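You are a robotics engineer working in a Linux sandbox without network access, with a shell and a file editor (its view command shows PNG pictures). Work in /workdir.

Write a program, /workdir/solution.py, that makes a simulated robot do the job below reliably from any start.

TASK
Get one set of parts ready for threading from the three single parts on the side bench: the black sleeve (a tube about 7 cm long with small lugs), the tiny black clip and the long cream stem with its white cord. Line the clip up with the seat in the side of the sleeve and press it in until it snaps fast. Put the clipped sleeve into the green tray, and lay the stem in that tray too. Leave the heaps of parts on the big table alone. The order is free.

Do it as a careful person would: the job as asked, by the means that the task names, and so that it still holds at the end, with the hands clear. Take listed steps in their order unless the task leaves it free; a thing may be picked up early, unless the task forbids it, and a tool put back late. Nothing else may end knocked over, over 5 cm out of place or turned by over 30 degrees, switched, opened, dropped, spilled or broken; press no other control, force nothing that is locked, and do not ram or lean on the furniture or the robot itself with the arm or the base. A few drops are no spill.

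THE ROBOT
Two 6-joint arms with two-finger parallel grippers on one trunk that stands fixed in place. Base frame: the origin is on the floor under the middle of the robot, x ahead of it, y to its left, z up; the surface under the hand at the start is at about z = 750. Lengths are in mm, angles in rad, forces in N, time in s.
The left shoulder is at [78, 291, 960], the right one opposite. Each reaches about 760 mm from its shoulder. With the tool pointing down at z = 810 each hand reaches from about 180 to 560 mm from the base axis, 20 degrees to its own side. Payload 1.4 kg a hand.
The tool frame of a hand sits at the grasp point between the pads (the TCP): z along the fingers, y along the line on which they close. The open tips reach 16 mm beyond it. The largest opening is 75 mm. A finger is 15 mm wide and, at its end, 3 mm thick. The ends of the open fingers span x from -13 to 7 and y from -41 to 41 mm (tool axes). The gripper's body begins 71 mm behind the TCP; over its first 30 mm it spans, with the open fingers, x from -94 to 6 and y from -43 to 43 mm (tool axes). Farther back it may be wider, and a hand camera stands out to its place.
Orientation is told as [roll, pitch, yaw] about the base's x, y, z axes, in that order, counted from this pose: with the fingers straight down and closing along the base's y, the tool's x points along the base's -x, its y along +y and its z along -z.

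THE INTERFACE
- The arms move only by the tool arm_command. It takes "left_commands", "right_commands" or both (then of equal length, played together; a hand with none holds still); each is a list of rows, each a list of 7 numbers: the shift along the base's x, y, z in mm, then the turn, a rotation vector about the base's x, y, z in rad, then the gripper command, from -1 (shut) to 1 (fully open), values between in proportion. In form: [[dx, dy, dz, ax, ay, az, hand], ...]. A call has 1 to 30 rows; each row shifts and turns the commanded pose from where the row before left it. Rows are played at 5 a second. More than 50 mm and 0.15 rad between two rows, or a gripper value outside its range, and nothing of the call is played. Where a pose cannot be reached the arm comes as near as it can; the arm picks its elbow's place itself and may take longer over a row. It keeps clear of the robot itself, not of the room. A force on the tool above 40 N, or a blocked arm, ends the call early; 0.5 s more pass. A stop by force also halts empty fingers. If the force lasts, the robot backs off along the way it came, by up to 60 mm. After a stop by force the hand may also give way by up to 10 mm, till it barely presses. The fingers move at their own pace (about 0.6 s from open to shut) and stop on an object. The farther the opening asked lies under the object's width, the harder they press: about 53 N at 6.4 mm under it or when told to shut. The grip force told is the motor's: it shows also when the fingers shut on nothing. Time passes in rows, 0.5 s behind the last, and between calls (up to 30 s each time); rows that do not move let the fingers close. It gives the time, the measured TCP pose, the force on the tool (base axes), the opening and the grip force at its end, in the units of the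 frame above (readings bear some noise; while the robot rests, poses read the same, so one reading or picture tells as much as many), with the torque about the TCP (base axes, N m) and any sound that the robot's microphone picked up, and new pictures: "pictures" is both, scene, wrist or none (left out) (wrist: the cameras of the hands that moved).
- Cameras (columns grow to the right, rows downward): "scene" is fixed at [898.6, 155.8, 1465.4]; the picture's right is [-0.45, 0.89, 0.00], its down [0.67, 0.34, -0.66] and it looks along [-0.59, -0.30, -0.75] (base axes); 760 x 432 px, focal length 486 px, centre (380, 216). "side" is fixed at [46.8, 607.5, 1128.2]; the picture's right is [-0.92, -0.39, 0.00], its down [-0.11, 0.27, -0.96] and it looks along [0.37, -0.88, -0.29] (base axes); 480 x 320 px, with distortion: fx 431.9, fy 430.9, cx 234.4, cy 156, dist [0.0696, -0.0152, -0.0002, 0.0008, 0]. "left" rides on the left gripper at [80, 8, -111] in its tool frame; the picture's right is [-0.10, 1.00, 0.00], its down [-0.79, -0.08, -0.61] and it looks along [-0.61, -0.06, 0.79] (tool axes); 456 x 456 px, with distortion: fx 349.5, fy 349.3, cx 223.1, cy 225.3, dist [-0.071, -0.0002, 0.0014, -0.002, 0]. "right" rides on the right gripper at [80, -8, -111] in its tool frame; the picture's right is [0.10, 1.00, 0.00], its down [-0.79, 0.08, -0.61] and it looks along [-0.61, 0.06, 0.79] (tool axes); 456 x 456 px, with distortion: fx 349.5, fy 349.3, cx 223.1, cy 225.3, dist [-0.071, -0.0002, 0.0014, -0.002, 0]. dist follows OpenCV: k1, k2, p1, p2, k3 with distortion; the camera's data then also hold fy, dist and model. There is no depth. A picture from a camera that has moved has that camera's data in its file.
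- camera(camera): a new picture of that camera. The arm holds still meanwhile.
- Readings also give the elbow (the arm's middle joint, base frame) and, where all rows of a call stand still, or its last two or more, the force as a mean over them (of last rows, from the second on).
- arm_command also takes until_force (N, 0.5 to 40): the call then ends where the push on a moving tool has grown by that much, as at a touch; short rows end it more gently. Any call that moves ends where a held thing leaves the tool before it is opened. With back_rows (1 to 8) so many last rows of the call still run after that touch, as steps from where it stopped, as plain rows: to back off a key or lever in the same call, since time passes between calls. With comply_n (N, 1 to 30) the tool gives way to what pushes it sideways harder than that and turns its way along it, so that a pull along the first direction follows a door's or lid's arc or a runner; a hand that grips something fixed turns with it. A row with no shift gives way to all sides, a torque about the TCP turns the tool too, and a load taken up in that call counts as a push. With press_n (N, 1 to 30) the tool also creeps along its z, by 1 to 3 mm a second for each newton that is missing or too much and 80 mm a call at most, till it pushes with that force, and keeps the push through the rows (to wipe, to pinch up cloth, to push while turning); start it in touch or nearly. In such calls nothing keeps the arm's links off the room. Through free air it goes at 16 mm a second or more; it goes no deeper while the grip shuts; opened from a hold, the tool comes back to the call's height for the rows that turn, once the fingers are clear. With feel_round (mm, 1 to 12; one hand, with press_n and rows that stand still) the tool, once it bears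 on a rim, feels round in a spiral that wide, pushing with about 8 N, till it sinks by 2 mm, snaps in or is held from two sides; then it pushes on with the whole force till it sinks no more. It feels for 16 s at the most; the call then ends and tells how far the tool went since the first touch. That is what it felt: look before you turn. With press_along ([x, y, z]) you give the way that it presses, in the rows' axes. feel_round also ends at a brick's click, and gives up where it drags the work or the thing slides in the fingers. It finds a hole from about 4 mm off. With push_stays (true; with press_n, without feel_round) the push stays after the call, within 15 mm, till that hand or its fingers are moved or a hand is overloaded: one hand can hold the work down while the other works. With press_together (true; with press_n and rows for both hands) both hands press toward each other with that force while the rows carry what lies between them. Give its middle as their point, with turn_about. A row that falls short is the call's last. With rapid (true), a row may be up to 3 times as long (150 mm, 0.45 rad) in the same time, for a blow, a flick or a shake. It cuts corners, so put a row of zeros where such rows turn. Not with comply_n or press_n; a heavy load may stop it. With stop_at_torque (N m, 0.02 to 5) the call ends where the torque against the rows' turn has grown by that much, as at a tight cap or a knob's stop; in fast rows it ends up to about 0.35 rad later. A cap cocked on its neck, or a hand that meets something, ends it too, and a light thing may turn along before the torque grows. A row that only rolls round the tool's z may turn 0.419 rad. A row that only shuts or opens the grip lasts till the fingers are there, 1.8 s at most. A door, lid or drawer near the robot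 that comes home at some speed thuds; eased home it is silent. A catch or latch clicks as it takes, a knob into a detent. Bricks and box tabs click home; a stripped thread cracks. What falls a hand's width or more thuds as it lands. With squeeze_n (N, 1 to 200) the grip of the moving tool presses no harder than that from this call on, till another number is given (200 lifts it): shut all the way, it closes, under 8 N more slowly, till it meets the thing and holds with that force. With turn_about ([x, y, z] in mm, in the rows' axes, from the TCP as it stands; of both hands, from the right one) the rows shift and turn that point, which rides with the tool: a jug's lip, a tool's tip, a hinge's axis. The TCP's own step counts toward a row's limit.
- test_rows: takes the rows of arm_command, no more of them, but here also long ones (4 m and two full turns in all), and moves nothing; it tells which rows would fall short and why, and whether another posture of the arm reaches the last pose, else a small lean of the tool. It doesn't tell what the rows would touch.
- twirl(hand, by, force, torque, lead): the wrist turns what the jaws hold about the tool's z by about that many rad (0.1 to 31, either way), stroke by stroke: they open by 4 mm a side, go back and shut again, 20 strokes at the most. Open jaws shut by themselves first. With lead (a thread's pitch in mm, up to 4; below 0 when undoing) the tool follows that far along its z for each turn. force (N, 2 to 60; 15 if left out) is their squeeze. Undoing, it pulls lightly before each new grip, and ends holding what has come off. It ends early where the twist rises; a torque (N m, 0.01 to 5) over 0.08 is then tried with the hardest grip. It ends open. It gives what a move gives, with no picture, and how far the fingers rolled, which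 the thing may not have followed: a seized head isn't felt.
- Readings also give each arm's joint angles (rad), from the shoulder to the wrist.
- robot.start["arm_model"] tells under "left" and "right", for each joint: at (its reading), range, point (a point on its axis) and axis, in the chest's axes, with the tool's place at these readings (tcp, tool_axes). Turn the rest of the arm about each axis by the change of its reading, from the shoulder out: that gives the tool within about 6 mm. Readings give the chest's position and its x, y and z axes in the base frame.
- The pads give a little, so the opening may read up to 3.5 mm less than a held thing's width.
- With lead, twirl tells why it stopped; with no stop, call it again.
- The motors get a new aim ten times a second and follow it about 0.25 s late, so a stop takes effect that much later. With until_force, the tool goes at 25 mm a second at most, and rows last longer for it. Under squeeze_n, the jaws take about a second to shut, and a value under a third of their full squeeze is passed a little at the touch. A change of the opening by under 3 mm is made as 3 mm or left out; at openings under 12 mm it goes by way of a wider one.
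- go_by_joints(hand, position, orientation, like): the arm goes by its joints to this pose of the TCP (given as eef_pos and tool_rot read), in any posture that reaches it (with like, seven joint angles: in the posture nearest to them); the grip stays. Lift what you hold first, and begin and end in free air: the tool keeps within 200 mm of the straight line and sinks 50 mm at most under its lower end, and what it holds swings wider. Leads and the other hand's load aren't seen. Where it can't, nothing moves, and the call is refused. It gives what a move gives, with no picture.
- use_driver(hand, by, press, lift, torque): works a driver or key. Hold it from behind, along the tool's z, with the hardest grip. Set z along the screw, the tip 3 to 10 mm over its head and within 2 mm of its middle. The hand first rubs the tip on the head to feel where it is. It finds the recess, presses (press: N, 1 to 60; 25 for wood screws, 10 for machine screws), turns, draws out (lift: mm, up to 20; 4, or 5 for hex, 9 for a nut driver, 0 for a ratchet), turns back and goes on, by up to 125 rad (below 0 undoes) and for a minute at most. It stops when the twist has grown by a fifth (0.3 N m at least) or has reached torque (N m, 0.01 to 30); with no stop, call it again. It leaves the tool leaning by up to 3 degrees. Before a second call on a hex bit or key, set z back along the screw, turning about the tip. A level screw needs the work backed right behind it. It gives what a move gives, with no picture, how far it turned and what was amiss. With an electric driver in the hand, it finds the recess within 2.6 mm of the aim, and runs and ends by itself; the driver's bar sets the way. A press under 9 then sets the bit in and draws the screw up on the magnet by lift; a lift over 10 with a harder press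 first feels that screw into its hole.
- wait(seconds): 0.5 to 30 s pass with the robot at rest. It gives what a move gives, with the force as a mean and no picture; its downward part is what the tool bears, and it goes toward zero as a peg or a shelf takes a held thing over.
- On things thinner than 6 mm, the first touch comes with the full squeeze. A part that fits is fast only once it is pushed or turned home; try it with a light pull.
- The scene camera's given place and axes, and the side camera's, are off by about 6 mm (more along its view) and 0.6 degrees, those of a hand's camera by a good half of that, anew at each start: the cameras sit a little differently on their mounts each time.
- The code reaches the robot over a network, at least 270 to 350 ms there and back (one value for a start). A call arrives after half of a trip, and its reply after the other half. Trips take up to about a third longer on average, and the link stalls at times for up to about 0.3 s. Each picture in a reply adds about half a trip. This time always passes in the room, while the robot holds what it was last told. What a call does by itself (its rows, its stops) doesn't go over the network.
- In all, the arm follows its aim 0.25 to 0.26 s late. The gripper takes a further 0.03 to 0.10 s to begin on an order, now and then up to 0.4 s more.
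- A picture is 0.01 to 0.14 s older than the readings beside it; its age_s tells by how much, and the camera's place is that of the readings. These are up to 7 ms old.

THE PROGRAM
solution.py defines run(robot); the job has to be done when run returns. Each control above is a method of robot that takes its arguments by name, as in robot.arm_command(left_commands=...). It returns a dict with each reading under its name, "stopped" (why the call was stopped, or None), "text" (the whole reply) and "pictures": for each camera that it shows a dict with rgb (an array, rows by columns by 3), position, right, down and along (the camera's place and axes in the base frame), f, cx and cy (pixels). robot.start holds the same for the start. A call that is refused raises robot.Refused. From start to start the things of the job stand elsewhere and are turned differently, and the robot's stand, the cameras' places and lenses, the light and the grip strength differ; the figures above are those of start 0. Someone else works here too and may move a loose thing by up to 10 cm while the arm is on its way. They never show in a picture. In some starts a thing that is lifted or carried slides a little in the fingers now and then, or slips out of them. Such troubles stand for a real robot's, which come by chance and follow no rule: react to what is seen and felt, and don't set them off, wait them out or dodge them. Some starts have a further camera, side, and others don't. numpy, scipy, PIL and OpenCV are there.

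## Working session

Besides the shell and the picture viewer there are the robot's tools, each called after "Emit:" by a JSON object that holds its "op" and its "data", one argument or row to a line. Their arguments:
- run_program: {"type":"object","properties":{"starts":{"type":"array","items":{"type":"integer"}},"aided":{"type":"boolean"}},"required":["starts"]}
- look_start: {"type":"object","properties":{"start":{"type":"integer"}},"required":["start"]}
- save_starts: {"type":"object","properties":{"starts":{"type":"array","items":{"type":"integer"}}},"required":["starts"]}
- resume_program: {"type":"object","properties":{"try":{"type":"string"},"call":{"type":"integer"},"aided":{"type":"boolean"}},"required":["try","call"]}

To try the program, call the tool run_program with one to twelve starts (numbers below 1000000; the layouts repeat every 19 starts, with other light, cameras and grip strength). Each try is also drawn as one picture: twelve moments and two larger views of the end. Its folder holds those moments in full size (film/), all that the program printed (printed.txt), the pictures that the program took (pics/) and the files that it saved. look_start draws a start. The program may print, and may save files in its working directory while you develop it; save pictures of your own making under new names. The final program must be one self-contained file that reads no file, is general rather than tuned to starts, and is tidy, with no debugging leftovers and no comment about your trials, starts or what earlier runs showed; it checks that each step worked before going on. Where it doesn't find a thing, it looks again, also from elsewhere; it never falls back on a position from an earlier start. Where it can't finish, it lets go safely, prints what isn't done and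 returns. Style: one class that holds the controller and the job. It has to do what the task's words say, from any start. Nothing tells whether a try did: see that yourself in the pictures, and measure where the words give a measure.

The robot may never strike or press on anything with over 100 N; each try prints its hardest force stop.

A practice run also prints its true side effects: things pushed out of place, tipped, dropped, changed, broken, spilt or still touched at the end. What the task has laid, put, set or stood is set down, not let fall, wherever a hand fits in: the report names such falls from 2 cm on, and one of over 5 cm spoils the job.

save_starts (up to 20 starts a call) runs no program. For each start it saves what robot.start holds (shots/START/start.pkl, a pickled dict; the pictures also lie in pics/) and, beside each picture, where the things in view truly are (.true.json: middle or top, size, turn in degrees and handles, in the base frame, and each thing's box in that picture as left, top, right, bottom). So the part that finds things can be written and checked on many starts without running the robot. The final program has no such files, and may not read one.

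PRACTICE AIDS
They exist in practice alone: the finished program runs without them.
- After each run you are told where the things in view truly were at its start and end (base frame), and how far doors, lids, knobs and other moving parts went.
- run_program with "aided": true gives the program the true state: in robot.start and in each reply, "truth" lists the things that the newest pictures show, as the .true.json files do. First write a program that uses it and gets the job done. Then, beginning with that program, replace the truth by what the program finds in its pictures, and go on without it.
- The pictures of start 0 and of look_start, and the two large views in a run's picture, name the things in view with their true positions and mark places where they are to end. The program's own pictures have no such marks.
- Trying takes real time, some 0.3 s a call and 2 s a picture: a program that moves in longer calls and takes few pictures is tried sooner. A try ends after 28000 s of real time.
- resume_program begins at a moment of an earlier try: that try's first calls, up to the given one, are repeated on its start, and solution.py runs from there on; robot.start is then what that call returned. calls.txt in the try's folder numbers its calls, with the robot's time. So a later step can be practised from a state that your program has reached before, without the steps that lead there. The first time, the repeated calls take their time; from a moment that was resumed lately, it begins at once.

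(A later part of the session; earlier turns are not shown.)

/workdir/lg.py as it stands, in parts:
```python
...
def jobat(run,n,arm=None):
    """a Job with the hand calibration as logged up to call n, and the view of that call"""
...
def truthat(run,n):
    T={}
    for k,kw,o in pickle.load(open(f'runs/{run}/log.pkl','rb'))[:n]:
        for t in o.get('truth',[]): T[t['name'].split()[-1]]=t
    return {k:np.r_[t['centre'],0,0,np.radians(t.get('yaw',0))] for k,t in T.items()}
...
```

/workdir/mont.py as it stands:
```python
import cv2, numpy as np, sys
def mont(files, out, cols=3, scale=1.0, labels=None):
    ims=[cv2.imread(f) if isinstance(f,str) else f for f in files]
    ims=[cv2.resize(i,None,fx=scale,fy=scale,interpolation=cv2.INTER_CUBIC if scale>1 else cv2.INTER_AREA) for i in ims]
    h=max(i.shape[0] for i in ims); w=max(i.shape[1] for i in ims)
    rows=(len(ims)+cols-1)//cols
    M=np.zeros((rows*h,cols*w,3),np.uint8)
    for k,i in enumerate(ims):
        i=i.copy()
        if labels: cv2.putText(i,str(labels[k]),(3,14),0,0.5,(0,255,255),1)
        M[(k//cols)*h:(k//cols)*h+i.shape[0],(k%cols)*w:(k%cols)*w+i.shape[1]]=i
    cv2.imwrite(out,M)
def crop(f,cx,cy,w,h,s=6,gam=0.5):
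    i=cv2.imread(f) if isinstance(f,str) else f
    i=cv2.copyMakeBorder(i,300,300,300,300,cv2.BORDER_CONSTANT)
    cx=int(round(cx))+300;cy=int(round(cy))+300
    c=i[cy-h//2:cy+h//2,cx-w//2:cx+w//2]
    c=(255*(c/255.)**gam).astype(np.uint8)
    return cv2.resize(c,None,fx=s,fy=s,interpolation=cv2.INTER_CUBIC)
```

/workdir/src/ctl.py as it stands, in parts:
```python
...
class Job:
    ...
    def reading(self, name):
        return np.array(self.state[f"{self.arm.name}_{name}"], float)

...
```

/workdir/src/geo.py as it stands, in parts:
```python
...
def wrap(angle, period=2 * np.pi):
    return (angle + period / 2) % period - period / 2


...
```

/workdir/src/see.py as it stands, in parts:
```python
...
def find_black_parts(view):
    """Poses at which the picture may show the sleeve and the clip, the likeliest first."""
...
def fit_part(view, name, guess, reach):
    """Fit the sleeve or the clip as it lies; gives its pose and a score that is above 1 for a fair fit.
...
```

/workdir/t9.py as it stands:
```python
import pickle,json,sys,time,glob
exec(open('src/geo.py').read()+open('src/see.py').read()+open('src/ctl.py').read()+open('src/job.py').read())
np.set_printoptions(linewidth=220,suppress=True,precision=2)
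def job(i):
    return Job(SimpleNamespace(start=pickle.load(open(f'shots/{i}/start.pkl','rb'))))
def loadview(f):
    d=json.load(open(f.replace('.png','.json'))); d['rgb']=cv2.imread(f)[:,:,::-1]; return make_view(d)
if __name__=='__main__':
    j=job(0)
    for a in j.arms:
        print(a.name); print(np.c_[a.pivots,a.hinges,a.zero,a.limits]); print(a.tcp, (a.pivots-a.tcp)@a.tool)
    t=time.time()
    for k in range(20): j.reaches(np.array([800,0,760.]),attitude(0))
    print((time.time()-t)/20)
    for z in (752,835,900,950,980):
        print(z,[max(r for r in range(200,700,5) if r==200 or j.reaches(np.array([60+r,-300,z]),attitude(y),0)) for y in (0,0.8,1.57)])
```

```bash
cd /workdir && sed -n '271,$p' src/job.py; cat src/dev.py src/x6.py
```

```text
        """Lift the stem till the cord hangs free, and bring it down head first: the cord trails into the tray."""
        x, y, _ = local(rest[:3], self.tray)
        entry = in_tray(self.tray, -x, y - np.copysign(75, y), CORD_FREE - TABLE, 0, rest[5] - self.tray[5])
        ahead = np.r_[12 * heading(rest[5]), 0, 0, 0]
        low = raised(rest + ahead, 55)
        self.rise(25)
        for height in (60, 190):
            self.move(*self.leaned(raised(stem, height), grip), step=20)
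        for tries_left in (2, 1, 0):
            self.move(*self.leaned(entry, grip), step=20)
            self.check_tray()
            self.move(*self.leaned(0.4 * entry + 0.6 * low, grip), step=15)
            self.move(*in_hand(low, grip), step=12, tolerance=8)
            place = self.place_by_walls(rest, grip)
            self.move(*in_hand(raised(place + ahead, 20), grip), step=10)
            if not (tries_left and cord_hangs_out(self.overview(), self.tray)):
                break
            self.log("cord out")
            self.move(*in_hand(low, grip), step=12)
        self.stem_in_tray = local(stretch(rest, -10, STEM_LENGTH + 10), self.tray)
        self.set_down(*in_hand(place, grip), 26)
        self.confirm_stowed("stem")

    def place_by_walls(self, rest, grip):
        """With a thing held over its rest, set that right by where the hand sees the tray's walls."""
        seen = refit_tray(self.look(), self.tray)
        self.log("walls", None if seen is None else carried(rest, self.tray, seen) - rest)
        places = [] if seen is None else np.linspace(carried(rest, self.tray, seen), rest, 4)
        return next((place for place in places if self.reaches(*in_hand(raised(place, 20), grip), 5)), rest)

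    def confirm_stowed(self, name):
        """Check with the hand's camera that the thing just set down lies in the tray."""
        self.set_gap(50)
        self.stowed |= {name} & tray_contents(self.look())
        self.log("stowed", name, name in self.stowed)

    def return_tray(self):
        self.carry_tray([(40 * short, self.tray_home - (short, 0, 0, 0, 0, 0)) for short in (0, 15)])

    # ------------------------------------------------------------ clip and sleeve

    def come_over(self, name, pose, height, travel_height=CRUISE):
        """Bring the fingertips over the sleeve or the clip and along it; gives its pose from there."""
        for _ in range(3):
            axes = self.grip_for(pose)[1]
            if axes is None:
                raise OutOfReach(f"the {name} is out of reach")
            self.travel(pose[:3] + height * UP - 8 * axes[:, 0], axes, travel_height)
            expected, pose = pose, self.recognise(self.look(), name, pose)
            if pose is None:
                break
            if np.linalg.norm(pose[:2] - expected[:2]) < 20 and abs(wrap(pose[5] - expected[5], np.pi)) < 0.3:
                return pose
        raise Setback(f"the {name} has gone from its place")

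    def pick_clip(self, clip):
        """Grip the clip a little above its foot; gives the foot's place in the tool's axes."""
        clip = self.come_over("clip", clip, 32)
        self.set_gap(20)
        self.move(clip[:3] + 9 * UP, self.along(clip), step=6)
        view = self.look()
        clip = self.track(view, "clip", clip)
        upright = self.along(clip)
        self.stroke(clip[:3] + 5 * UP - self.pose()[0], upright)
        self.arm.lead = self.lead()
        self.touch_down(TABLE)
        table = self.pose()[0][2]
        self.log("table", table)
        clip[:3] = on_plane(view, project(view, clip[:3]), table + CLIP_HEIGHT / 2)[0]
        shift = (CLIP_FOOT + 0.5) * UP
        for _ in range(10):
            self.stroke(shift, upright)
            clip = self.track(self.look(), "clip", clip)
            tip, axes = self.pose()
            error = tip - np.r_[clip[:2], table + CLIP_FOOT]
            self.log("pick", error @ axes * (1, 1, -1), np.degrees(turn_between(axes, self.along(clip))))
            if (abs(error @ axes) < (1.8, 2.5, 0.6)).all():
                break
            shift = -0.7 * error
        else:
            raise Setback("the fingers would not settle at the clip")
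        self.hold(0.7 * self.lead() + 0.3 * self.arm.rising)
        self.clasp("clip", 5, 8.5)
        foot = max(self.pose()[0][2] - table, 0)
        self.rise(25)
        return self.clip_in_hand(foot)

    def clip_in_hand(self, foot):
        """Measure the held clip in the slit between the fingers, with wood behind it."""
        view, (tip, axes), gap = self.look(), self.pose(), self.reading("finger_gap")
        far, near = dark_stretch(view, tip + (foot - CLIP_HEIGHT) * axes[:, 2], axes[:, 0], 14)
        self.log("in hand", far, near, foot, gap)
        if not (5 < gap < 8.5 and 7 < near - far < 16):
            raise Setback("the clip is not rightly in the fingers")
        return np.array([far + 5.2, 0, foot])

    def line_up(self, sleeve, foot, tolerance):
        """Set the clip's foot, at this place in the tool's axes, onto the seat; gives the sleeve's pose."""
        def error_now():
            tip, axes = self.pose()
            return tip + axes @ foot - sleeve[:3] - axes_of(sleeve) @ SEAT

        shift, height, touching = 9 * UP - error_now(), 5.5, False
        for count in range(16):
            self.stroke(shift, self.along(sleeve))
            view, (tip, axes) = self.look(), self.pose()
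            view.hidden.append((CLIP[0] + foot - (0, 0, CLIP_HEIGHT / 2)) @ axes.T + tip)
            sleeve = self.track(view, "sleeve", sleeve)
            error = raw = error_now()
            if touching:
                ray = tip - view.eye
                error = error - ray * (error[2] - 0.4) / ray[2]
            aligned = (abs(error @ axes)[:2] < tolerance).all()
            self.log("seat", touching, error @ turn(sleeve[5] * UP), raw[2], np.degrees(turn_between(axes, self.along(sleeve))), self.reading("force")[2], np.sign(-axes[:,0]@heading(sleeve[5])))
            if touching and aligned:
                return sleeve
            if touching:
                shift = -0.6 * error * (1, 1, 0)
                continue
            self.arm.lead = self.lead()
            shift = (height * UP - error) * (0.7 if count else 1)
            if aligned and abs(error[2] - height) < 2.5:
                shift[2], touching = -1.5 - error[2], True
        raise Setback("the hand would not line up with the seat")

    def press(self):
        """Press straight down, harder and harder, till a snap is heard; then ease off."""
        start, tip, heard = self.arm.aim, self.pose()[0], len(self.sounds)
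        for force in range(6, 28, 3):
            jacobian = self.kinematics(self.reading("joint angles")[JOINTS])[2]
            lead = jacobian @ (jacobian.T @ np.r_[-force * UP, 0, 0, 0] / STIFFNESS)
            self.play(self.line(self.arm.aim, led(start, lead), 4))
            way = self.pose()[0] - tip
            self.log("push", force, way, self.reading("force"))
            if len(self.sounds) > heard or np.linalg.norm(way[:2]) > 3 or way[2] < -7:
                break
        self.play(self.line(self.arm.aim, start, 6))
        self.rise(25)

    def clip_is_fast(self):
        """Whether the last thing heard of the clip was that it snapped in, not that it popped out."""
        return re.findall("snap|pop", " ".join(self.sounds))[-1:] == ["snap"]

    def snap_clip(self):
        sleeve, clip = self.search_part("sleeve"), self.search_part("clip")
        if all(self.grip_for(sleeve)[0] > CRAMPED or np.isinf(self.grip_for(clip)[0]) for self.arm in self.arms):
            return self.carry_sleeve(sleeve, self.places_on_table(clip))
        self.choose_arm(lambda: max(self.grip_for(sleeve)[0], self.grip_for(clip)[0]))
        sleeve, clip = self.locate("sleeve", sleeve), self.locate("clip", clip)
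        if np.isinf(self.grip_for(sleeve)[0]):
            raise OutOfReach("the sleeve is out of reach")
        foot = self.pick_clip(clip)
        sleeve = self.line_up(self.come_over("sleeve", sleeve, 32, TABLE + 35), foot, (1.0, 1.0))
        self.hold((self.arm.lead + self.arm.rising) / 2)
        self.set_gap(25)
        self.rise(12)
        self.set_gap(0)
        self.log("after", "open")
        for _ in range(2):
            sleeve = self.line_up(sleeve, np.array([0, 0, CLIP_HEIGHT]), (1.5, 0.9))
            self.press()
            self.look()
            self.log("after", "press")
            if self.clip_is_fast():
                return
        raise Setback("the clip did not snap")

    def places_on_table(self, near):
        """Poses for the sleeve on bare wood between the arms, with costs that grow with the way to near."""
        bare, around = ~clutter(self.view), box(range(-50, 51, 10), range(-50, 51, 10), (0,))
        spots = [np.array([x, y, TABLE + SLEEVE_RADIUS]) for x in range(260, 421, 40) for y in range(-200, 201, 40)]
        return [(2000 + 3 * np.linalg.norm(spot[:2] - near[:2]), np.r_[spot, 0, 0, yaw])
                for spot in spots
                if box_distance(spot, self.tray, TRAY_HALF) > 120 and sample(self.view, bare, spot + around).all()
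                for yaw in np.arange(4) * np.pi / 2]

    def stow_sleeve(self):
        """Put the sleeve on a free spot of the tray's floor, or else nearer to it for the other arm."""
        sleeve, rests = self.search_part("sleeve"), []
        free, around = ~grown(~self.view.green, 2), box(range(-40, 41, 5), range(-20, 21, 5), (-SLEEVE_RADIUS,))
        for cost, rest in sleeve_rests(self.tray):
            points = placed([around], rest)[0]
            if self.stem_in_tray is not None:
                stem = placed([self.stem_in_tray], self.tray)[0]
                cost += 40 * max(25 - box_distance(stem, rest, (36, 20)).min(), 0)
            rests.append((cost + 6000 * (1 - sample(self.view, free, points).mean()), rest))
        self.carry_sleeve(sleeve, rests + self.places_on_table(self.tray))
        self.confirm_stowed("sleeve")

    def carry_sleeve(self, sleeve, rests):
        """Take the sleeve by its thick end and set it down at the best of the rests."""
        self.choose_arm(lambda: self.plan_carry(sleeve, SLEEVE_GRIPS, rests, self.tray).cost)
        sleeve = self.locate("sleeve", sleeve)
        _, grip, rest = self.plan_carry(sleeve, SLEEVE_GRIPS, rests, self.tray)
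        if grip is None:
            raise OutOfReach("the sleeve is out of reach")
        self.log("sleeve plan", grip, rest)
        tip, axes = in_hand(sleeve, grip)
        self.set_gap(40)
        self.travel(tip + 35 * UP, axes)
        tip, axes = in_hand(self.track(self.look(), "sleeve", sleeve) * (1, 1, 1, 0, 0, 1), grip)
        self.move(tip + 18 * UP, axes, step=8, tolerance=3)
        self.move(tip + 4 * UP, axes, step=5)
        self.touch_down(TABLE)
        self.clasp("sleeve", 11, 24)
        self.rise(25)
        tip, axes = in_hand(rest, grip)
        self.travel(tip + 55 * UP, axes, tip[2] + 60)
        self.check_tray()
        place = self.place_by_walls(rest, grip)
        self.move(*in_hand(raised(place, 55), grip), step=12)
        self.set_down(*in_hand(place, grip), 32)

    # ------------------------------------------------------------ the job

    def find_tray(self):
        """Find the tray anew. As it stands on the table, it also tells how high the scene camera truly is."""
        tray = self.search("tray", find_trays)
        if self.sightings["tray"].outlook == 0:
            self.scene_drop += tray[2] - TABLE
        tray[2] = TABLE
        if self.tray is not None:
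            tray[5] = self.tray[5] + wrap(tray[5] - self.tray[5], np.pi)
        if self.tray_home is not None and np.linalg.norm(tray[:2] - self.tray_home[:2]) < 28:
            self.tray_home = None
        self.tray = tray

    def left_to_do(self):
        """The steps that are not done, in their order, each with what is lacking."""
        steps = {self.stow_stem: "stem" not in self.stowed and "the stem is not in the tray",
                 self.return_tray: self.tray_home is not None and "the tray is not back in its place",
                 self.snap_clip: not self.clip_is_fast() and "the clip is not fast in the sleeve",
                 self.stow_sleeve: "sleeve" not in self.stowed and "the sleeve is not in the tray"}
        if self.tray_home is not None and self.distance(self.tray_home) > EASY_REACH:
            steps[self.return_tray] = steps.pop(self.return_tray)
        return {step: lack for step, lack in steps.items() if lack}

    def work(self):
        tries = collections.Counter()
        for _ in range(36):
            try:
                self.find_tray()
                self.log("left", *self.left_to_do().values())
                steps = [step for step in self.left_to_do()
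                         if tries[step] < 8 and (step != self.stow_sleeve or self.clip_is_fast())]
                if not steps:
                    break
                tries[steps[0]] += 1
                steps[0]()
                self.set_caution(0)
            except (Setback, self.robot.Refused) as setback:
                print(f"Setback: {setback}.")
                self.arm.caution += 15 * isinstance(setback, OutOfReach)
                self.let_go()
        lacks = self.left_to_do().values()
        print(f"Not done: {'; '.join(lacks)}." if lacks else "Done.")
import pickle, traceback
np.set_printoptions(linewidth=200, suppress=True, precision=1)
def say(*a):
    print(*a); open('more.txt','a').write(' '.join(map(str,a))+'\n')
class Spy:
    def __init__(s, robot):
        s.r=robot; s.start=robot.start; s.Refused=robot.Refused; s.log=[]; s.n=0; s.truth={}; s.job=None; s.note(robot.start)
    def note(s,o):
        for t in o.get('truth',[]):
            n=t['name'].split()[-1]; old=s.truth.get(n); s.truth[n]=t
            if old and n in('tray','sleeve','clip','stem') and s.job and s.job.arm.grip>-1 and np.linalg.norm(np.subtract(t['centre'],old['centre']))>12: say(f'  [{s.n}] MOVED',n,old['centre'],t['centre'])
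    def __getattr__(s,k):
        f=getattr(s.r,k)
        def g(**kw):
            o=f(**kw); s.n+=1; s.note(o)
            s.log.append((k,kw,{a:b for a,b in o.items() if a not in('arm_model','pictures')}))
            for l in o['text'].split('\n'):
                if k!='camera' and l and not l.startswith(('left_','right_','chest','clock','left joints','right joints')): say(f'  [{s.n}]',l[:200])
            return o
        return g
def tr(spy,*names):
    return ' '.join(f"{n}:{np.array(t['centre']).astype(int)} y{t.get('yaw',0):.0f} t{t.get('tilt',0)}" for n in names for t in [spy.truth.get(n)] if t)
def drawfit(view,parts,s=3):
    a,b,bl,n=outline(view,parts,2.5); C=np.vstack(parts); P=project(view,C[a]*(1-bl)+C[b]*bl)
    c=project(view,C).mean(0); w=int(max(45,abs(project(view,C)-c).max()+15)); x0,y0=int(max(c[0]-w,0)),int(max(c[1]-w,0))
    im=(255*(view.rgb/255)**0.6).astype(np.uint8)[y0:y0+2*w,x0:x0+2*w,::-1]
    if not im.size: return np.zeros((10,10,3),np.uint8)
    s=400/(2*w); im=cv2.resize(im,None,fx=s,fy=s,interpolation=cv2.INTER_CUBIC)
    for p in P: cv2.circle(im,tuple(((p-(x0,y0)+0.5)*s-0.5).round().astype(int).tolist()),1,(0,255,0),-1)
    return im
class Dev(Job):
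    def let_go(s):
        import sys; open('more.txt','a').write(f'[{s.robot.n}] SETBACK {sys.exc_info()[1]}\n'); print(f'   at [{s.robot.n}]'); super().let_go()
    def __init__(s,spy):
        super().__init__(spy); spy.job=s
    def log(s,tag,*a,pose=None,score=None,view=None):
        spy=s.robot; out=[f'[{spy.n}]',s.arm.name[0],tag]+[np.array2string(np.array(x),precision=2 if tag in('hand',) else 1).replace('\n','') if isinstance(x,(np.ndarray,list)) else (f'{x:.2f}' if isinstance(x,float) else str(x)) for x in a]
        if pose is not None:
            out+=[str(pose[:3]),str(np.degrees(pose[3:])),f'{score:.2f}']
            if view is not None: cv2.imwrite(f'fit_{spy.n:03d}_{tag}.jpg',drawfit(view,placed(SLEEVE if a[0]=='sleeve' else CLIP,pose)))
        if tag in('seat','shut','in hand','press','after'): out.append(rel(spy))
        open('more.txt','a').write(' '.join(out)+'\n')
        if tag in s.shown: print(*out)
    shown=()
def dump(spy): pickle.dump(spy.log,open('log.pkl','wb'))
def rel(spy):
    c,s=spy.truth.get('clip'),spy.truth.get('sleeve')
    if not c or not s: return ''
    d=(np.array(c['centre'])-s['centre'])@turn(np.radians(s['yaw'])*UP)
    return f"| true {d} dy{(c['yaw']-s['yaw']+90)%360-90:.0f} t{c['tilt']},{s['tilt']} S{s['centre'][0]:.0f},{s['centre'][1]:.0f}"
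def run(robot):
    spy=Spy(robot); j=Dev(spy)
    try: j.work()
    except Exception: traceback.print_exc()
    dump(spy)
```

```bash
cd /workdir && ls runs | tail -14; cat runs/043_start120/more.txt | cut -c1-220 | sed -n '1,140p'
```

```text
042_start5
042_start6
043_start108
043_start111
043_start112
043_start113
043_start114
043_start115
043_start116
043_start117
043_start118
043_start119
043_start120
043_start121
[3] r search tray 0 [ 518.6 -179.6  760.9    0.     0.     1.6]
[3] r left the stem is not in the tray the clip is not fast in the sleeve the sleeve is not in the tray
[4] r search stem 0 [284.3 -90.6 753.5   0.    0.    0.1]
[10] r hand [[-4.94  0.73  3.82] [-3.45  0.15  2.06] [-3.91  0.12  1.9 ]] [-3.84  1.48  2.59] [ 3.95 -2.12 -4.05] 0.94
[13] r tray [ 0.  98.5 24.   0.   0. ] [-3.3 -0.1  0.   0.   0.  -0. ] [ -20. -100.    0.    0.    0.    0.]
[18] r clasp tray 2.7 [ 416.5 -183.7  775.7]
[31] r search tray 0 [ 494.6 -279.   746.5    0.     0.     1.6]
[31] r left the stem is not in the tray the tray is not back in its place the clip is not fast in the sleeve the sleeve is not in the tray
[32] r search stem 0 [278.9 -90.1 753.5   0.    0.    0.1]
[39] r hand [[-1.    0.39  1.98] [-0.59  0.06 -0.06] [-0.21  0.77  1.59]] [-4.    2.18  3.77] [ 0.81  0.12 -1.03] 0.92
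[41] r stem [276.5 -85.2 753.5   0.    0.    0.1]
[41] r stem plan [50.   0.  -3.   0.2  0. ] [ 459.8 -188.7  756.     0.     0.     4.8]
[50] r clasp stem 4.8 [327.5 -78.6 756.3]
[58] r walls [-1.8  0.4  0.   0.   0.   0. ]
[68] r stowed stem True
[71] r search tray 0 [ 494.4 -279.   749.7    0.     0.     1.6]
[71] r left the tray is not back in its place the clip is not fast in the sleeve the sleeve is not in the tray
[78] r hand [[ 0.19 -0.59 -1.38] [ 0.67 -0.83  1.36] [ 1.36  0.73  0.33]] [-3.26  1.93  3.87] [-0.51  1.05  0.44] 0.92
[81] r tray [ 0.  98.5 24.   0.   0. ] [-1.4  8.8  0.   0.   0.   0. ] [24.1 99.4  0.   0.   0.   0. ]
[85] r clasp tray 2.7 [ 395.5 -278.3  774.9]
[97] r search tray 0 [ 523.2 -179.5  750.     0.     0.     1.6]
[97] r left the clip is not fast in the sleeve the sleeve is not in the tray
[98] r search sleeve 0 [255.8 -54.9 758.4   0.    0.    1.4]
[99] r search clip 0 [280.3  68.6 752.5   0.    0.    3. ]
[105] l hand [[ 5.01  1.74 -0.07] [ 4.82  1.22 -1.87] [ 5.17  0.86 -0.31]] [ 1.35  4.98 -0.75] [-1.78  1.18  4.84] 0.93
[107] l recognise sleeve [248.1 -72.1 756.3] [-0.3  0.  81.4] 1.42
[109] l recognise clip [275.9  59.8 752.5] [  0.    0.  178.8] 2.53
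[112] l recognise clip [275.7  60.8 752.5] [  0.    0.  179.1] 3.52
[115] l track clip [273.6  59.9 752.5] [  0.    0.  179.4] 2.18
[119] l table 748.66
[122] l track clip [273.8  55.6 751.2] [  0.    0.  176.9] 2.48
[122] l pick [ 0.8  5.1 -0.3] [-0.1 -0.1 -2.3]
[125] l track clip [273.7  57.9 751.2] [  0.    0.  177.9] 1.81
[125] l pick [-0.6 -1.1  1. ] [-0.3 -0.4 -1.4]
[128] l track clip [273.9  57.  751.2] [  0.    0.  176.6] 1.90
[128] l pick [-0.4  0.  -0.3] [-0.2 -0.3 -2.6]
[130] l clasp clip 6.1 [274.3  57.1 750.5]
[132] l in hand -5.10 5.60 1.90 6.1 | true [124.  -9.  18.] dy97 t0,0 S256,-53
[136] l recognise sleeve [246.4 -74.4 750.8] [ -2.    0.  261.3] 1.18
[139] l track sleeve [246.2 -75.2 750.5] [ -2.6   0.  261.3] 1.14
[139] l seat False [ 1.3  2.2 11.3] 11.33 [0.1 0.1 0.6] 1.90 1.00 | true [-6.7 -2.8 12. ] dy-1 t1,0 S256,-53
[142] l track sleeve [246.1 -76.  749.3] [ -4.    0.  261.6] 1.15
[142] l seat False [-1.9 -0.3 10.6] 10.56 [-0.1  0.1  0.8] 4.20 1.00 | true [-4.  -0.5 10. ] dy-1 t1,0 S256,-53
[145] l track sleeve [246.1 -75.9 748.9] [ -4.8   0.  261.5] 1.19
[145] l seat False [ 1.   0.5 10.8] 10.85 [0.  0.1 0.6] 4.40 1.00 | true [-6.9 -0.9 10. ] dy-1 t1,0 S256,-53
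[148] l track sleeve [246.1 -76.2 748.8] [ -6.4   0.  261.6] 1.20
[148] l seat False [ 0.8 -1.3 10.7] 10.69 [0.3 0.4 0.7] 6.30 1.00 | true [-7.1  0.1 10. ] dy-1 t1,0 S256,-53
[151] l track sleeve [245.9 -76.1 749. ] [ -7.5   0.  261.4] 1.12
[151] l seat False [-0.3  1.1 10.3] 10.34 [0.3 0.6 0.5] 7.80 1.00 | true [-5.7 -2.7 10. ] dy-1 t2,0 S256,-53
[154] l track sleeve [245.6 -76.6 748.3] [ -8.1   0.  261.3] 1.17
[154] l seat False [-1.2 -0.  10.3] 10.31 [0.1 0.3 0.6] 9.10 1.00 | true [-4.8 -1.6 10. ] dy-1 t1,0 S256,-53
[157] l track sleeve [245.9 -76.4 748.8] [ -8.3   0.  261.3] 1.16
[157] l seat False [-0.   0.2  9.9] 9.86 [0.3 0.6 0.4] 11.10 1.00 | true [-5.8 -1.7 10. ] dy-1 t2,0 S256,-53
[160] l track sleeve [245.5 -76.5 748.2] [ -8.2   0.  261.4] 1.23
[160] l seat False [-0.4  2.1 10. ] 10.00 [0.2 0.9 0.4] 11.90 1.00 | true [-5.6 -3.7 10. ] dy-1 t2,0 S256,-53
[163] l track sleeve [245.6 -76.6 747.9] [ -8.5   0.  261.2] 1.15
[163] l seat False [0.5 0.4 9.8] 9.85 [ 0.3 -0.1  0.2] 12.30 1.00 | true [-6.8 -1.8 10. ] dy-1 t1,0 S256,-53
[166] l track sleeve [245.7 -76.6 748.2] [ -9.    0.  261.4] 1.15
[166] l seat False [1.7 0.4 9.7] 9.72 [0.7 0.  0.5] 13.40 1.00 | true [-7.9 -1.  10. ] dy-1 t1,0 S256,-53
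[169] l track sleeve [245.8 -76.3 748.7] [-10.1   0.  261.3] 1.23
[169] l seat False [ 1.9 -0.2  9.2] 9.17 [0.9 0.3 0.3] 15.30 1.00 | true [-7.8 -2.  10. ] dy-1 t2,0 S256,-53
[172] l track sleeve [246.4 -76.1 748.2] [-10.    0.  261.5] 1.16
[172] l seat False [ 2.1 -0.8  9.4] 9.42 [ 0.9 -0.1  0.7] 15.50 1.00 | true [-8.1  0.  10. ] dy-1 t2,0 S257,-53
[175] l track sleeve [247.4 -75.6 747.7] [-10.4   0.  261.7] 1.22
[175] l seat False [ 1.2 -1.4  9.4] 9.40 [0.3 0.  0.9] 16.70 1.00 | true [-7.1  0.1 10. ] dy-1 t1,0 S257,-53
[178] l track sleeve [247.3 -76.  747.3] [-10.8   0.  261.5] 1.15
[178] l seat False [ 1.  -0.2  9.9] 9.86 [0.3 0.4 0.5] 18.20 1.00 | true [-7.9 -1.  10. ] dy-1 t1,0 S257,-53
[181] l track sleeve [248.1 -75.7 747.7] [-10.7   0.  261.5] 1.13
[181] l seat False [ 2.7 -0.1  9.4] 9.43 [0.7 0.2 0.4] 20.50 1.00 | true [-8.9 -1.1 10. ] dy-1 t2,0 S257,-53
[184] l track sleeve [248.2 -75.3 747.6] [-11.2   0.  261.7] 1.19
[184] l seat False [ 1.9 -0.2  9. ] 8.97 [0.4 0.2 1. ] 20.60 1.00 | true [-6.9 -0.9 10. ] dy-1 t1,0 S258,-54
[184] SETBACK the hand would not line up with the seat
[199] r search tray 0 [ 523.2 -179.5  750.     0.     0.     1.6]
[199] r left the clip is not fast in the sleeve the sleeve is not in the tray
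[200] r search sleeve 0 [251.4 -54.4 758.4   0.    0.    1.7]
[201] r search clip 0 [285.6  62.  752.5   0.    0.    3. ]
[204] l recognise sleeve [244.4 -70.5 755.4] [ 0.6  0.  95.6] 1.43
[207] l recognise clip [281.2  54.6 752.5] [  0.    0.  220.8] 2.24
[211] l recognise clip [279.3  54.8 752.5] [   0.     0.  -178.8] 2.50
[215] l recognise clip [279.   53.3 752.5] [  0.    0.  178.6] 3.11
[218] l track clip [277.9  52.7 752.5] [  0.    0.  184.6] 1.85
[222] l table 749.17
[225] l track clip [278.6  52.4 751.7] [  0.    0.  174.7] 1.79
[225] l pick [ 1.  -0.  -0.3] [-0.2  0.4 -8.8]
[227] l clasp clip 6.1 [277.6  52.  751. ]
[229] l in hand -6.80 4.00 1.70 6.1 | true [111.1 -46.9  18. ] dy87 t0,0 S252,-52
[233] l recognise sleeve [243.4 -71.4 758. ] [-0.3  0.  95.2] 1.17
[236] l track sleeve [242.9 -71.8 758.1] [ 0.3  0.  95.3] 1.06
[236] l seat False [-3.2 -2.2 11.9] 11.88 [0.2 0.2 0.1] 2.30 -1.00 | true [-3.2 -1.6 20. ] dy-1 t1,0 S252,-52
[239] l track sleeve [242.7 -72.4 756.9] [ 0.3  0.  95.7] 1.08
[239] l seat False [ 0.4 -1.   6.3] 6.28 [0.1 0.2 0.6] 1.30 -1.00 | true [-0.1 -1.  14. ] dy-1 t1,0 S252,-52
[242] l track sleeve [242.9 -72.5 756.7] [ 0.   0.  95.6] 1.13
[242] l seat True [-1.5 -0.   0.4] 2.97 [0.2 0.3 0.5] 4.70 -1.00 | true [ 0.  0. 10.] dy-1 t1,0 S252,-52
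[245] l track sleeve [244.3 -73.3 757.5] [-0.3  0.  93.5] 1.16
[245] l seat True [1.  0.7 0.4] 1.82 [ 0.3  0.4 -1.5] 4.50 -1.00 | true [ 2.1  0.8 10. ] dy1 t1,1 S253,-53
[249] l after open | true [ 1.1  0.9 10. ] dy0 t0,0 S253,-53
[252] l track sleeve [244.7 -73.6 757.4] [-1.1  0.  93.7] 1.27
[252] l seat False [-5.6 -0.8 21.9] 21.91 [ 2.4  1.3 -1. ] 2.60 -1.00 | true [ 1.1  0.9 10. ] dy0 t0,0 S253,-53
[255] l track sleeve [243.9 -73.3 756.9] [-0.6  0.  93.3] 1.10
[255] l seat False [ 0.6 -0.9  5.5] 5.48 [-0.1 -0.  -1.5] 1.70 -1.00 | true [ 1.1  0.9 10. ] dy0 t0,0 S253,-53
[258] l track sleeve [243.8 -73.4 757.2] [-0.8  0.  93.3] 1.14
[258] l seat False [ 0.4 -0.4  5.9] 5.90 [ 0.1 -0.  -1.4] 0.40 -1.00 | true [ 1.1  0.9 10. ] dy0 t0,0 S253,-53
[261] l track sleeve [243.7 -73.4 757.2] [-0.2  0.  93.3] 1.13
[261] l seat True [-1.1  0.2  0.4] 1.92 [-0.1 -0.  -1.3] 3.40 -1.00 | true [ 1.1  0.9 10. ] dy0 t0,0 S253,-53
[262] l push 6 [-0.4  0.3 -1.2] [1.  0.9 9.6]
[263] l push 9 [-0.5  0.6 -2. ] [-1.5  4.1 12.4]
  [264] heard: snap
[264] l push 12 [-0.8  0.7 -3. ] [ 0.9 -0.8 15.1]
[267] l after press | true [2.1 0.8 9. ] dy0 t0,0 S253,-53
[270] r search tray 0 [ 523.2 -179.5  750.1    0.     0.     1.6]
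[270] r left the sleeve is not in the tray
[271] r search sleeve 0 [252.1 -55.2 758.4   0.    0.    1.7]
[278] r hand [[-0.17 -1.87 -1.27] [-0.61 -1.44  0.32] [-0.8  -1.28 -0.24]] [-4.78  1.38  3.47] [-0.32 -0.91 -0.22] 0.92
[280] r recognise sleeve [243.6 -52.5 760.9] [-0.9  0.  95.8] 1.62
[280] r sleeve plan [-26.4   0.   -6.    0.    0. ] [ 547.5 -256.3  760.9   -0.2    0.     1.6]
[284] r track sleeve [245.  -53.3 761.2] [-1.4  0.  95.5] 1.66
[289] r clasp sleeve 18.4 [247.6 -80.5 753.4]
[295] r walls [ 2.8 -9.9  0.   0.   0.   0. ]
[304] r stowed sleeve True
[307] r search tray 0 [ 521.3 -180.   750.2    0.     0.     1.6]
[307] r left
```

```bash
cd /workdir && cat ed.py lg.py ends.py q2.py q6.py; du -sh runs; df -h . | tail -1
```

```text
class F:
    def __init__(s,n): s.p=f'/workdir/src/{n}.py'; s.t=open(s.p).read()
    def rep(s,a,b):
        assert s.t.count(a)==1,(s.t.count(a),a); s.t=s.t.replace(a,b); return s
    def between(s,a,b,new):
        i=s.t.index(a); k=s.t.index(b,i+1) if b else len(s.t); s.t=s.t[:i]+new+s.t[k:]; return s
    def save(s): open(s.p,'w').write(s.t)
"""replay helper: views as the job saw them"""
from t9 import *
from mont import mont
def pics(run):
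    return sorted(glob.glob(f'runs/{run}/pics/*.png'))
def picat(run,n):
    """picture file of spy call n (1-based)"""
    log=pickle.load(open(f'runs/{run}/log.pkl','rb'))
    k=sum(1 for c in log[:n] if c[0]=='camera')
    return [f for f in pics(run) if not f.split('/')[-1].startswith('000')][k-1]
class Rep(Job):
    pass
def jobat(run,n,arm=None):
    """a Job with the hand calibration as logged up to call n, and the view of that call"""
    import re
    log=pickle.load(open(f'runs/{run}/log.pkl','rb')); i=int(run.split('start')[1])
    st=pickle.load(open(f'shots/{i%19}/start.pkl','rb')); f=picat(run,n)
    d=json.load(open(f.replace('.png','.json'))); d['rgb']=cv2.imread(f)[:,:,::-1]
    cam=log[n-1][1]['camera']
    j=Job(SimpleNamespace(start=st,camera=lambda camera:{'pictures':{cam:d}})); j.state={**st,**([{}]+[c[2] for c in log[:n] if c[0]=='arm_command'])[-1]}
    for l in open(f'runs/{run}/more.txt'):
        m=re.match(r'\[(\d+)\] (\w) hand (.*)',l)
        if m and int(m[1])<n:
            a=j.arms['lr'.index(m[2])]; v=re.findall(r'\[([^\[\]]*)\]',m[3]); 
            a.tilt=np.radians(np.array(v[-2].split(),float))
            if float(l.split()[-1])>0.6: a.fingers=a.fingers+np.array(v[-1].split(),float)
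    if cam=='scene': return j,j.overview()
    j.arm=j.arms[HANDS.index(cam)]
    return j,j.look()
def truthat(run,n):
    T={}
    for k,kw,o in pickle.load(open(f'runs/{run}/log.pkl','rb'))[:n]:
        for t in o.get('truth',[]): T[t['name'].split()[-1]]=t
    return {k:np.r_[t['centre'],0,0,np.radians(t.get('yaw',0))] for k,t in T.items()}
def show(v,masks=(),parts=()):
    im=np.ascontiguousarray((255*(v.rgb/255)**0.7).astype(np.uint8)[:,:,::-1])
    for m,c in zip(masks,((0,0,255),(255,0,0),(0,255,255))):
        cv2.drawContours(im,cv2.findContours(m.astype(np.uint8),cv2.RETR_LIST,cv2.CHAIN_APPROX_NONE)[0],-1,c,1)
    for p,c in zip(parts,((255,0,255),(255,255,0))):
        a,b,bl,n=outline(v,p,4); C=np.vstack(p)
        if len(a):
            for q in project(v,C[a]*(1-bl)+C[b]*bl): cv2.circle(im,tuple(q.round().astype(int).tolist()),1,c,-1)
    return im
import glob,sys
from t9 import *
from mont import mont
ims=[];L=[]
for d in sorted(sum((glob.glob(f'runs/{r}_start*') for r in sys.argv[1:]),[]),key=lambda d:int(d.split('start')[1])):
    f=sorted(glob.glob(d+'/pics/*scene.png'))[-1]; v=loadview(f); r,c=np.nonzero(cv2.morphologyEx(v.green.astype(np.uint8),cv2.MORPH_OPEN,disc(7))); x,y=int(c.mean()),int(r.mean())
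    im=cv2.copyMakeBorder(cv2.imread(f),200,200,200,200,0)[y+85:y+315,x+60:x+340]; ims.append(im); L.append(d[5:])
mont(ims,'v/a.png',4 if len(ims)>6 else 3,1.1 if len(ims)>6 else 1.3,L)
from lg import *
import sys
run=sys.argv[1]; a,b=int(sys.argv[2]),int(sys.argv[3])
log=pickle.load(open(f'runs/{run}/log.pkl','rb'))
ims=[];L=[]
for n in range(a,b+1):
    if log[n-1][0]=='camera':
        im=cv2.imread(picat(run,n)); ims.append(im); L.append(f'{n} {log[n-1][1]["camera"]}')
mont(ims,'v/a.png',int(sys.argv[4]) if len(sys.argv)>4 else 3,float(sys.argv[5]) if len(sys.argv)>5 else 0.7,L)
import pickle,sys
run,a,b,arm=sys.argv[1],int(sys.argv[2]),int(sys.argv[3]),sys.argv[4]; names=sys.argv[5:]
log=pickle.load(open(f'/workdir/runs/{run}/log.pkl','rb'))
for n,(k,kw,o) in enumerate(log[a-1:b],a):
    if k=='camera': print(n,'camera',kw['camera']); continue
    T={t['name'].split()[-1]:t for t in o.get('truth',[])}
    rows=next(v for kk,v in kw.items() if kk.endswith('commands')); s=[round(sum(r[i] for r in rows),1) for i in range(3)]
    print(n,len(rows),s,o.get(arm+'_eef_pos'),o.get(arm+'_finger_gap'),o.get(arm+'_force'),[(x,T[x]['centre'],T[x].get('yaw'),T[x].get('tilt')) for x in names if x in T])
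2.1G	runs
/dev/vda        252G  3.8G   78G   5% /
```

```bash
cd /workdir && cat t9.py | head -30; cat > t18.py <<'EOF'
from lg import *
import re,sys
for d in sorted(sum((glob.glob(f'runs/{r}_start*') for r in sys.argv[1:]),[])):
    run=d[5:]
    for l in open(d+'/more.txt'):
        m=re.match(r'\[(\d+)\] (\w) recognise sleeve \[([^\]]*)\] \[([^\]]*)\] (\S+)',l)
        if not m or float(m[5])<1: continue
        n=int(m[1]); j,v=jobat(run,n); T=truthat(run,n)['sleeve']
        p=np.r_[np.array(m[3].split(),float),np.radians(np.array(m[4].split(),float))]
        gs=sorted(find_black_parts(v)['sleeve'],key=lambda g:np.linalg.norm(g[:2]-p[:2]))
        g=gs[0] if gs else p*(1,1,1,0,0,1); 
        g=g.copy(); g[5]=T[5]+wrap(g[5]-T[5],np.pi)
        (a,sa),(b,sb)=[fit_part(v,'sleeve',g+(0,0,0,0,0,t),16) for t in (0,np.pi)]
        print(run,n,m[2],'gap',j.reading('finger_gap').round(),'blob' if gs else 'none',f'{sa:.2f} {sb:.2f} ratio {sa/max(sb,.01):.2f} z {a[2]:.1f} {b[2]:.1f}','<<<' if sa<1.15*sb else '')
EOF
python3 t18.py 041 042 043 2>&1 | tee /tmp/t18.txt | awk '{print}' | head -130
```

```text
import pickle,json,sys,time,glob
exec(open('src/geo.py').read()+open('src/see.py').read()+open('src/ctl.py').read()+open('src/job.py').read())
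np.set_printoptions(linewidth=220,suppress=True,precision=2)
def job(i):
    return Job(SimpleNamespace(start=pickle.load(open(f'shots/{i}/start.pkl','rb'))))
def loadview(f):
    d=json.load(open(f.replace('.png','.json'))); d['rgb']=cv2.imread(f)[:,:,::-1]; return make_view(d)
if __name__=='__main__':
    j=job(0)
    for a in j.arms:
        print(a.name); print(np.c_[a.pivots,a.hinges,a.zero,a.limits]); print(a.tcp, (a.pivots-a.tcp)@a.tool)
    t=time.time()
    for k in range(20): j.reaches(np.array([800,0,760.]),attitude(0))
    print((time.time()-t)/20)
    for z in (752,835,900,950,980):
        print(z,[max(r for r in range(200,700,5) if r==200 or j.reaches(np.array([60+r,-300,z]),attitude(y),0)) for y in (0,0.8,1.57)])
041_start10 83 r gap 75.0 blob 1.60 0.96 ratio 1.66 z 757.8 757.7 
041_start10 113 r gap 6.0 blob 1.54 0.97 ratio 1.58 z 757.6 770.1 
041_start10 157 r gap 75.0 blob 1.50 0.84 ratio 1.78 z 758.0 758.0 
041_start100 97 l gap 75.0 blob 1.77 1.06 ratio 1.67 z 761.5 760.6 
041_start100 120 l gap 75.0 blob 1.79 0.94 ratio 1.90 z 761.5 760.6 
041_start100 130 l gap 75.0 blob 1.78 1.01 ratio 1.77 z 761.5 760.6 
041_start100 140 l gap 75.0 blob 1.78 1.08 ratio 1.65 z 761.6 760.6 
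041_start100 151 l gap 75.0 blob 1.76 1.09 ratio 1.62 z 761.5 760.6 
041_start100 178 l gap 6.0 blob 1.55 0.59 ratio 2.62 z 762.8 768.7 
041_start100 216 l gap 75.0 blob 1.77 1.09 ratio 1.62 z 761.7 760.9 
041_start101 195 l gap 75.0 blob 1.30 1.01 ratio 1.28 z 764.7 758.6 
041_start101 225 l gap 6.0 blob 1.17 1.07 ratio 1.09 z 768.3 760.8 <<<
041_start101 269 r gap 74.0 blob 1.62 0.99 ratio 1.64 z 761.5 760.8 
041_start101 300 r gap 75.0 blob 1.23 0.83 ratio 1.48 z 762.2 762.2 
041_start12 118 l gap 75.0 blob 1.63 0.86 ratio 1.91 z 758.1 757.5 
041_start12 141 l gap 6.0 blob 1.35 0.67 ratio 2.01 z 758.9 761.9 
041_start12 186 l gap 75.0 blob 1.55 0.81 ratio 1.90 z 757.8 757.6 
041_start134 113 r gap 75.0 blob 1.71 0.94 ratio 1.83 z 756.9 755.6 
041_start134 152 r gap 75.0 blob 1.72 1.00 ratio 1.72 z 757.5 756.7 
041_start134 183 r gap 6.0 blob 1.67 0.81 ratio 2.06 z 756.9 763.9 
041_start134 236 r gap 75.0 blob 1.72 1.00 ratio 1.72 z 757.3 756.3 
041_start143 116 r gap 75.0 blob 1.69 0.92 ratio 1.84 z 762.0 761.3 
041_start143 146 r gap 6.0 blob 1.55 0.82 ratio 1.88 z 764.0 771.3 
041_start143 187 r gap 75.0 blob 1.54 0.79 ratio 1.95 z 762.7 762.2 
041_start16 102 r gap 75.0 blob 1.60 1.05 ratio 1.53 z 760.1 760.8 
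041_start16 126 r gap 6.0 blob 1.39 1.02 ratio 1.35 z 760.5 755.2 
041_start16 164 l gap 75.0 blob 1.77 0.86 ratio 2.05 z 765.0 764.1 
041_start17 103 r gap 75.0 blob 1.70 1.03 ratio 1.65 z 757.9 757.6 
041_start17 135 r gap 6.0 blob 1.60 0.47 ratio 3.36 z 760.1 764.6 
041_start17 177 l gap 75.0 blob 1.76 1.01 ratio 1.75 z 755.4 755.4 
041_start3 108 l gap 75.0 blob 1.39 0.85 ratio 1.64 z 760.0 759.2 
041_start3 134 l gap 6.0 blob 1.40 0.68 ratio 2.05 z 761.0 767.7 
041_start3 169 l gap 75.0 blob 1.41 0.85 ratio 1.65 z 760.4 759.9 
041_start5 111 l gap 75.0 blob 1.74 1.04 ratio 1.68 z 763.5 762.5 
041_start5 138 l gap 6.0 blob 1.54 0.59 ratio 2.59 z 765.0 775.7 
041_start5 185 r gap 74.0 blob 1.16 0.95 ratio 1.22 z 756.7 756.9 
041_start5 193 r gap 74.0 blob 1.10 0.93 ratio 1.18 z 755.7 757.0 
041_start5 201 r gap 74.0 blob 1.06 0.89 ratio 1.19 z 756.0 757.3 
041_start5 209 r gap 74.0 blob 1.13 0.86 ratio 1.31 z 756.3 757.0 
041_start5 217 r gap 74.0 blob 1.08 0.92 ratio 1.17 z 755.8 757.1 
041_start5 225 r gap 74.0 blob 1.16 0.92 ratio 1.26 z 756.1 756.6 
041_start5 233 r gap 74.0 blob 1.06 0.90 ratio 1.17 z 755.9 756.9 
041_start5 241 r gap 74.0 blob 1.17 0.94 ratio 1.25 z 755.9 757.0 
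041_start6 200 l gap 75.0 blob 1.35 0.97 ratio 1.39 z 758.1 758.7 
041_start6 228 l gap 6.0 blob 1.17 1.03 ratio 1.14 z 760.1 752.3 <<<
041_start6 269 r gap 75.0 blob 1.44 0.84 ratio 1.71 z 750.0 750.5 
041_start9 103 r gap 75.0 blob 1.53 0.97 ratio 1.58 z 751.2 751.9 
041_start9 127 r gap 6.0 blob 1.39 1.10 ratio 1.26 z 753.7 749.6 
041_start9 161 r gap 75.0 blob 1.59 1.06 ratio 1.50 z 751.7 752.9 
042_start101 108 l gap 75.0 blob 1.50 0.96 ratio 1.56 z 765.6 767.0 
042_start101 142 l gap 6.0 blob 1.20 1.06 ratio 1.14 z 768.0 760.3 <<<
042_start101 186 r gap 75.0 blob 1.58 0.91 ratio 1.73 z 761.1 760.6 
042_start102 148 r gap 75.0 blob 1.66 0.98 ratio 1.69 z 757.2 758.1 
042_start102 176 r gap 6.0 blob 0.46 0.90 ratio 0.51 z 767.3 759.9 <<<
042_start102 218 l gap 75.0 blob 1.79 0.89 ratio 2.02 z 757.9 757.5 
042_start103 115 l gap 75.0 blob 1.67 1.01 ratio 1.66 z 758.4 759.0 
042_start103 141 l gap 6.0 blob 1.44 1.07 ratio 1.35 z 758.1 758.2 
042_start103 183 l gap 74.0 blob 1.66 0.89 ratio 1.86 z 758.7 759.1 
042_start104 100 r gap 75.0 blob 1.59 0.95 ratio 1.67 z 759.9 760.9 
042_start104 127 r gap 6.0 blob 1.49 1.14 ratio 1.30 z 761.4 753.3 
042_start104 165 r gap 75.0 blob 1.57 1.06 ratio 1.48 z 759.3 760.4 
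042_start105 123 r gap 75.0 blob 1.54 0.68 ratio 2.28 z 757.8 758.3 
042_start105 152 r gap 6.0 blob 1.46 0.96 ratio 1.53 z 758.3 770.0 
042_start105 194 r gap 75.0 blob 1.46 0.86 ratio 1.69 z 757.3 756.8 
042_start106 100 r gap 75.0 blob 1.78 0.86 ratio 2.07 z 759.7 758.7 
042_start106 128 r gap 6.0 blob 1.60 0.67 ratio 2.37 z 761.1 775.1 
042_start106 172 l gap 75.0 blob 1.60 0.86 ratio 1.85 z 761.1 760.4 
042_start107 111 l gap 75.0 blob 1.69 0.90 ratio 1.87 z 756.3 755.7 
042_start107 141 l gap 6.0 blob 1.56 0.72 ratio 2.18 z 757.1 765.1 
042_start107 182 l gap 75.0 blob 1.69 0.89 ratio 1.90 z 756.6 756.0 
042_start108 233 l gap 75.0 blob 1.66 1.01 ratio 1.65 z 764.9 764.5 
042_start108 268 l gap 6.0 blob 1.62 0.79 ratio 2.05 z 765.5 772.3 
042_start108 309 r gap 74.0 blob 1.52 0.99 ratio 1.54 z 761.2 762.1 
042_start109 123 l gap 75.0 blob 1.63 0.98 ratio 1.66 z 758.2 757.8 
042_start109 148 l gap 6.0 blob 1.58 0.79 ratio 1.99 z 759.6 767.2 
042_start109 195 r gap 75.0 blob 1.46 0.92 ratio 1.59 z 761.8 762.8 
042_start110 112 l gap 75.0 blob 1.55 0.93 ratio 1.67 z 755.9 755.4 
042_start110 142 l gap 6.0 blob 1.57 0.87 ratio 1.81 z 757.0 767.5 
042_start110 180 l gap 75.0 blob 1.54 0.93 ratio 1.66 z 756.6 756.4 
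042_start110 218 r gap 75.0 blob 1.72 1.06 ratio 1.62 z 757.5 756.8 
042_start5 129 l gap 75.0 blob 1.77 0.97 ratio 1.83 z 763.2 762.1 
042_start5 158 l gap 6.0 blob 1.56 0.56 ratio 2.78 z 765.0 760.3 
042_start5 199 r gap 75.0 blob 1.18 0.89 ratio 1.32 z 755.2 756.3 
042_start5 205 r gap 75.0 blob 1.10 1.03 ratio 1.07 z 754.9 755.3 <<<
042_start5 212 l gap 75.0 blob 1.69 1.03 ratio 1.64 z 763.1 762.6 
042_start6 113 l gap 75.0 blob 1.36 0.96 ratio 1.41 z 757.2 758.1 
042_start6 142 l gap 6.0 blob 1.14 1.05 ratio 1.09 z 760.2 753.0 <<<
042_start6 183 r gap 75.0 blob 1.51 0.88 ratio 1.72 z 749.7 750.1 
043_start108 109 l gap 75.0 blob 1.62 0.96 ratio 1.69 z 764.6 764.6 
043_start108 141 l gap 6.0 blob 1.66 0.80 ratio 2.07 z 765.8 773.4 
043_start108 188 r gap 74.0 blob 1.46 0.98 ratio 1.49 z 760.9 762.0 
043_start111 127 r gap 75.0 blob 1.47 0.98 ratio 1.50 z 763.8 764.9 
043_start111 160 r gap 6.0 blob 1.25 0.99 ratio 1.26 z 764.5 757.4 
043_start111 198 l gap 75.0 blob 1.72 0.84 ratio 2.04 z 765.1 764.5 
043_start112 102 r gap 75.0 blob 1.74 1.01 ratio 1.72 z 758.5 758.2 
043_start112 130 r gap 6.0 blob 1.59 0.83 ratio 1.92 z 760.1 767.4 
043_start112 171 l gap 75.0 blob 1.69 0.97 ratio 1.74 z 757.7 757.1 
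043_start112 189 l gap 75.0 blob 1.64 1.01 ratio 1.63 z 753.8 754.5 
043_start112 202 l gap 75.0 blob 1.56 1.03 ratio 1.51 z 753.6 754.4 
043_start112 215 l gap 75.0 blob 1.63 0.91 ratio 1.79 z 753.8 754.7 
043_start113 110 l gap 75.0 blob 1.46 0.96 ratio 1.52 z 763.2 764.3 
043_start113 138 l gap 6.0 blob 1.43 0.97 ratio 1.47 z 764.3 758.0 
043_start113 181 r gap 75.0 blob 1.65 0.91 ratio 1.82 z 763.3 763.7 
043_start114 98 l gap 75.0 blob 1.74 0.98 ratio 1.78 z 765.6 764.4 
043_start114 125 l gap 6.0 blob 1.64 0.48 ratio 3.42 z 767.0 761.8 
043_start114 170 r gap 75.0 blob 1.64 1.13 ratio 1.45 z 759.7 760.5 
043_start115 113 l gap 75.0 blob 1.57 0.90 ratio 1.75 z 758.4 758.1 
043_start115 136 l gap 6.0 blob 1.39 0.70 ratio 1.99 z 759.5 763.5 
043_start115 180 r gap 75.0 blob 1.71 1.00 ratio 1.71 z 761.6 760.7 
043_start116 117 l gap 75.0 blob 1.73 0.89 ratio 1.95 z 759.7 758.8 
043_start116 141 l gap 6.0 blob 1.58 0.61 ratio 2.57 z 760.7 768.4 
043_start116 179 l gap 75.0 blob 1.77 1.08 ratio 1.64 z 759.4 758.8 
043_start117 120 l gap 75.0 blob 1.59 0.86 ratio 1.86 z 755.9 755.6 
043_start117 149 l gap 6.0 blob 1.56 0.71 ratio 2.20 z 757.1 763.8 
043_start117 193 r gap 75.0 blob 1.76 0.86 ratio 2.04 z 761.6 761.3 
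043_start118 118 l gap 75.0 blob 1.64 0.98 ratio 1.67 z 755.1 755.2 
043_start118 147 l gap 6.0 blob 1.57 0.89 ratio 1.77 z 755.3 764.8 
043_start118 189 l gap 75.0 blob 1.70 0.98 ratio 1.73 z 754.4 753.9 
043_start119 98 l gap 75.0 blob 1.74 1.13 ratio 1.54 z 757.2 756.3 
043_start119 122 l gap 6.0 blob 1.59 0.51 ratio 3.09 z 758.5 762.1 
043_start119 160 l gap 75.0 blob 1.74 1.08 ratio 1.62 z 757.2 756.5 
043_start120 107 l gap 75.0 blob 1.42 0.98 ratio 1.45 z 756.3 757.5 
043_start120 136 l gap 6.0 blob 0.48 1.18 ratio 0.40 z 763.4 750.8 <<<
043_start120 204 l gap 75.0 blob 1.43 0.96 ratio 1.48 z 755.4 762.4 
043_start120 233 l gap 6.0 blob 1.18 1.02 ratio 1.16 z 758.0 752.4 
043_start120 280 r gap 75.0 blob 1.62 0.99 ratio 1.63 z 760.9 760.2 
043_start121 99 r gap 75.0 blob 1.71 1.00 ratio 1.71 z 755.9 756.9 
043_start121 132 r gap 6.0 blob 1.51 0.95 ratio 1.60 z 756.4 754.4 
043_start121 173 l gap 74.0 blob 1.78 0.97 ratio 1.83 z 756.9 756.8 
```

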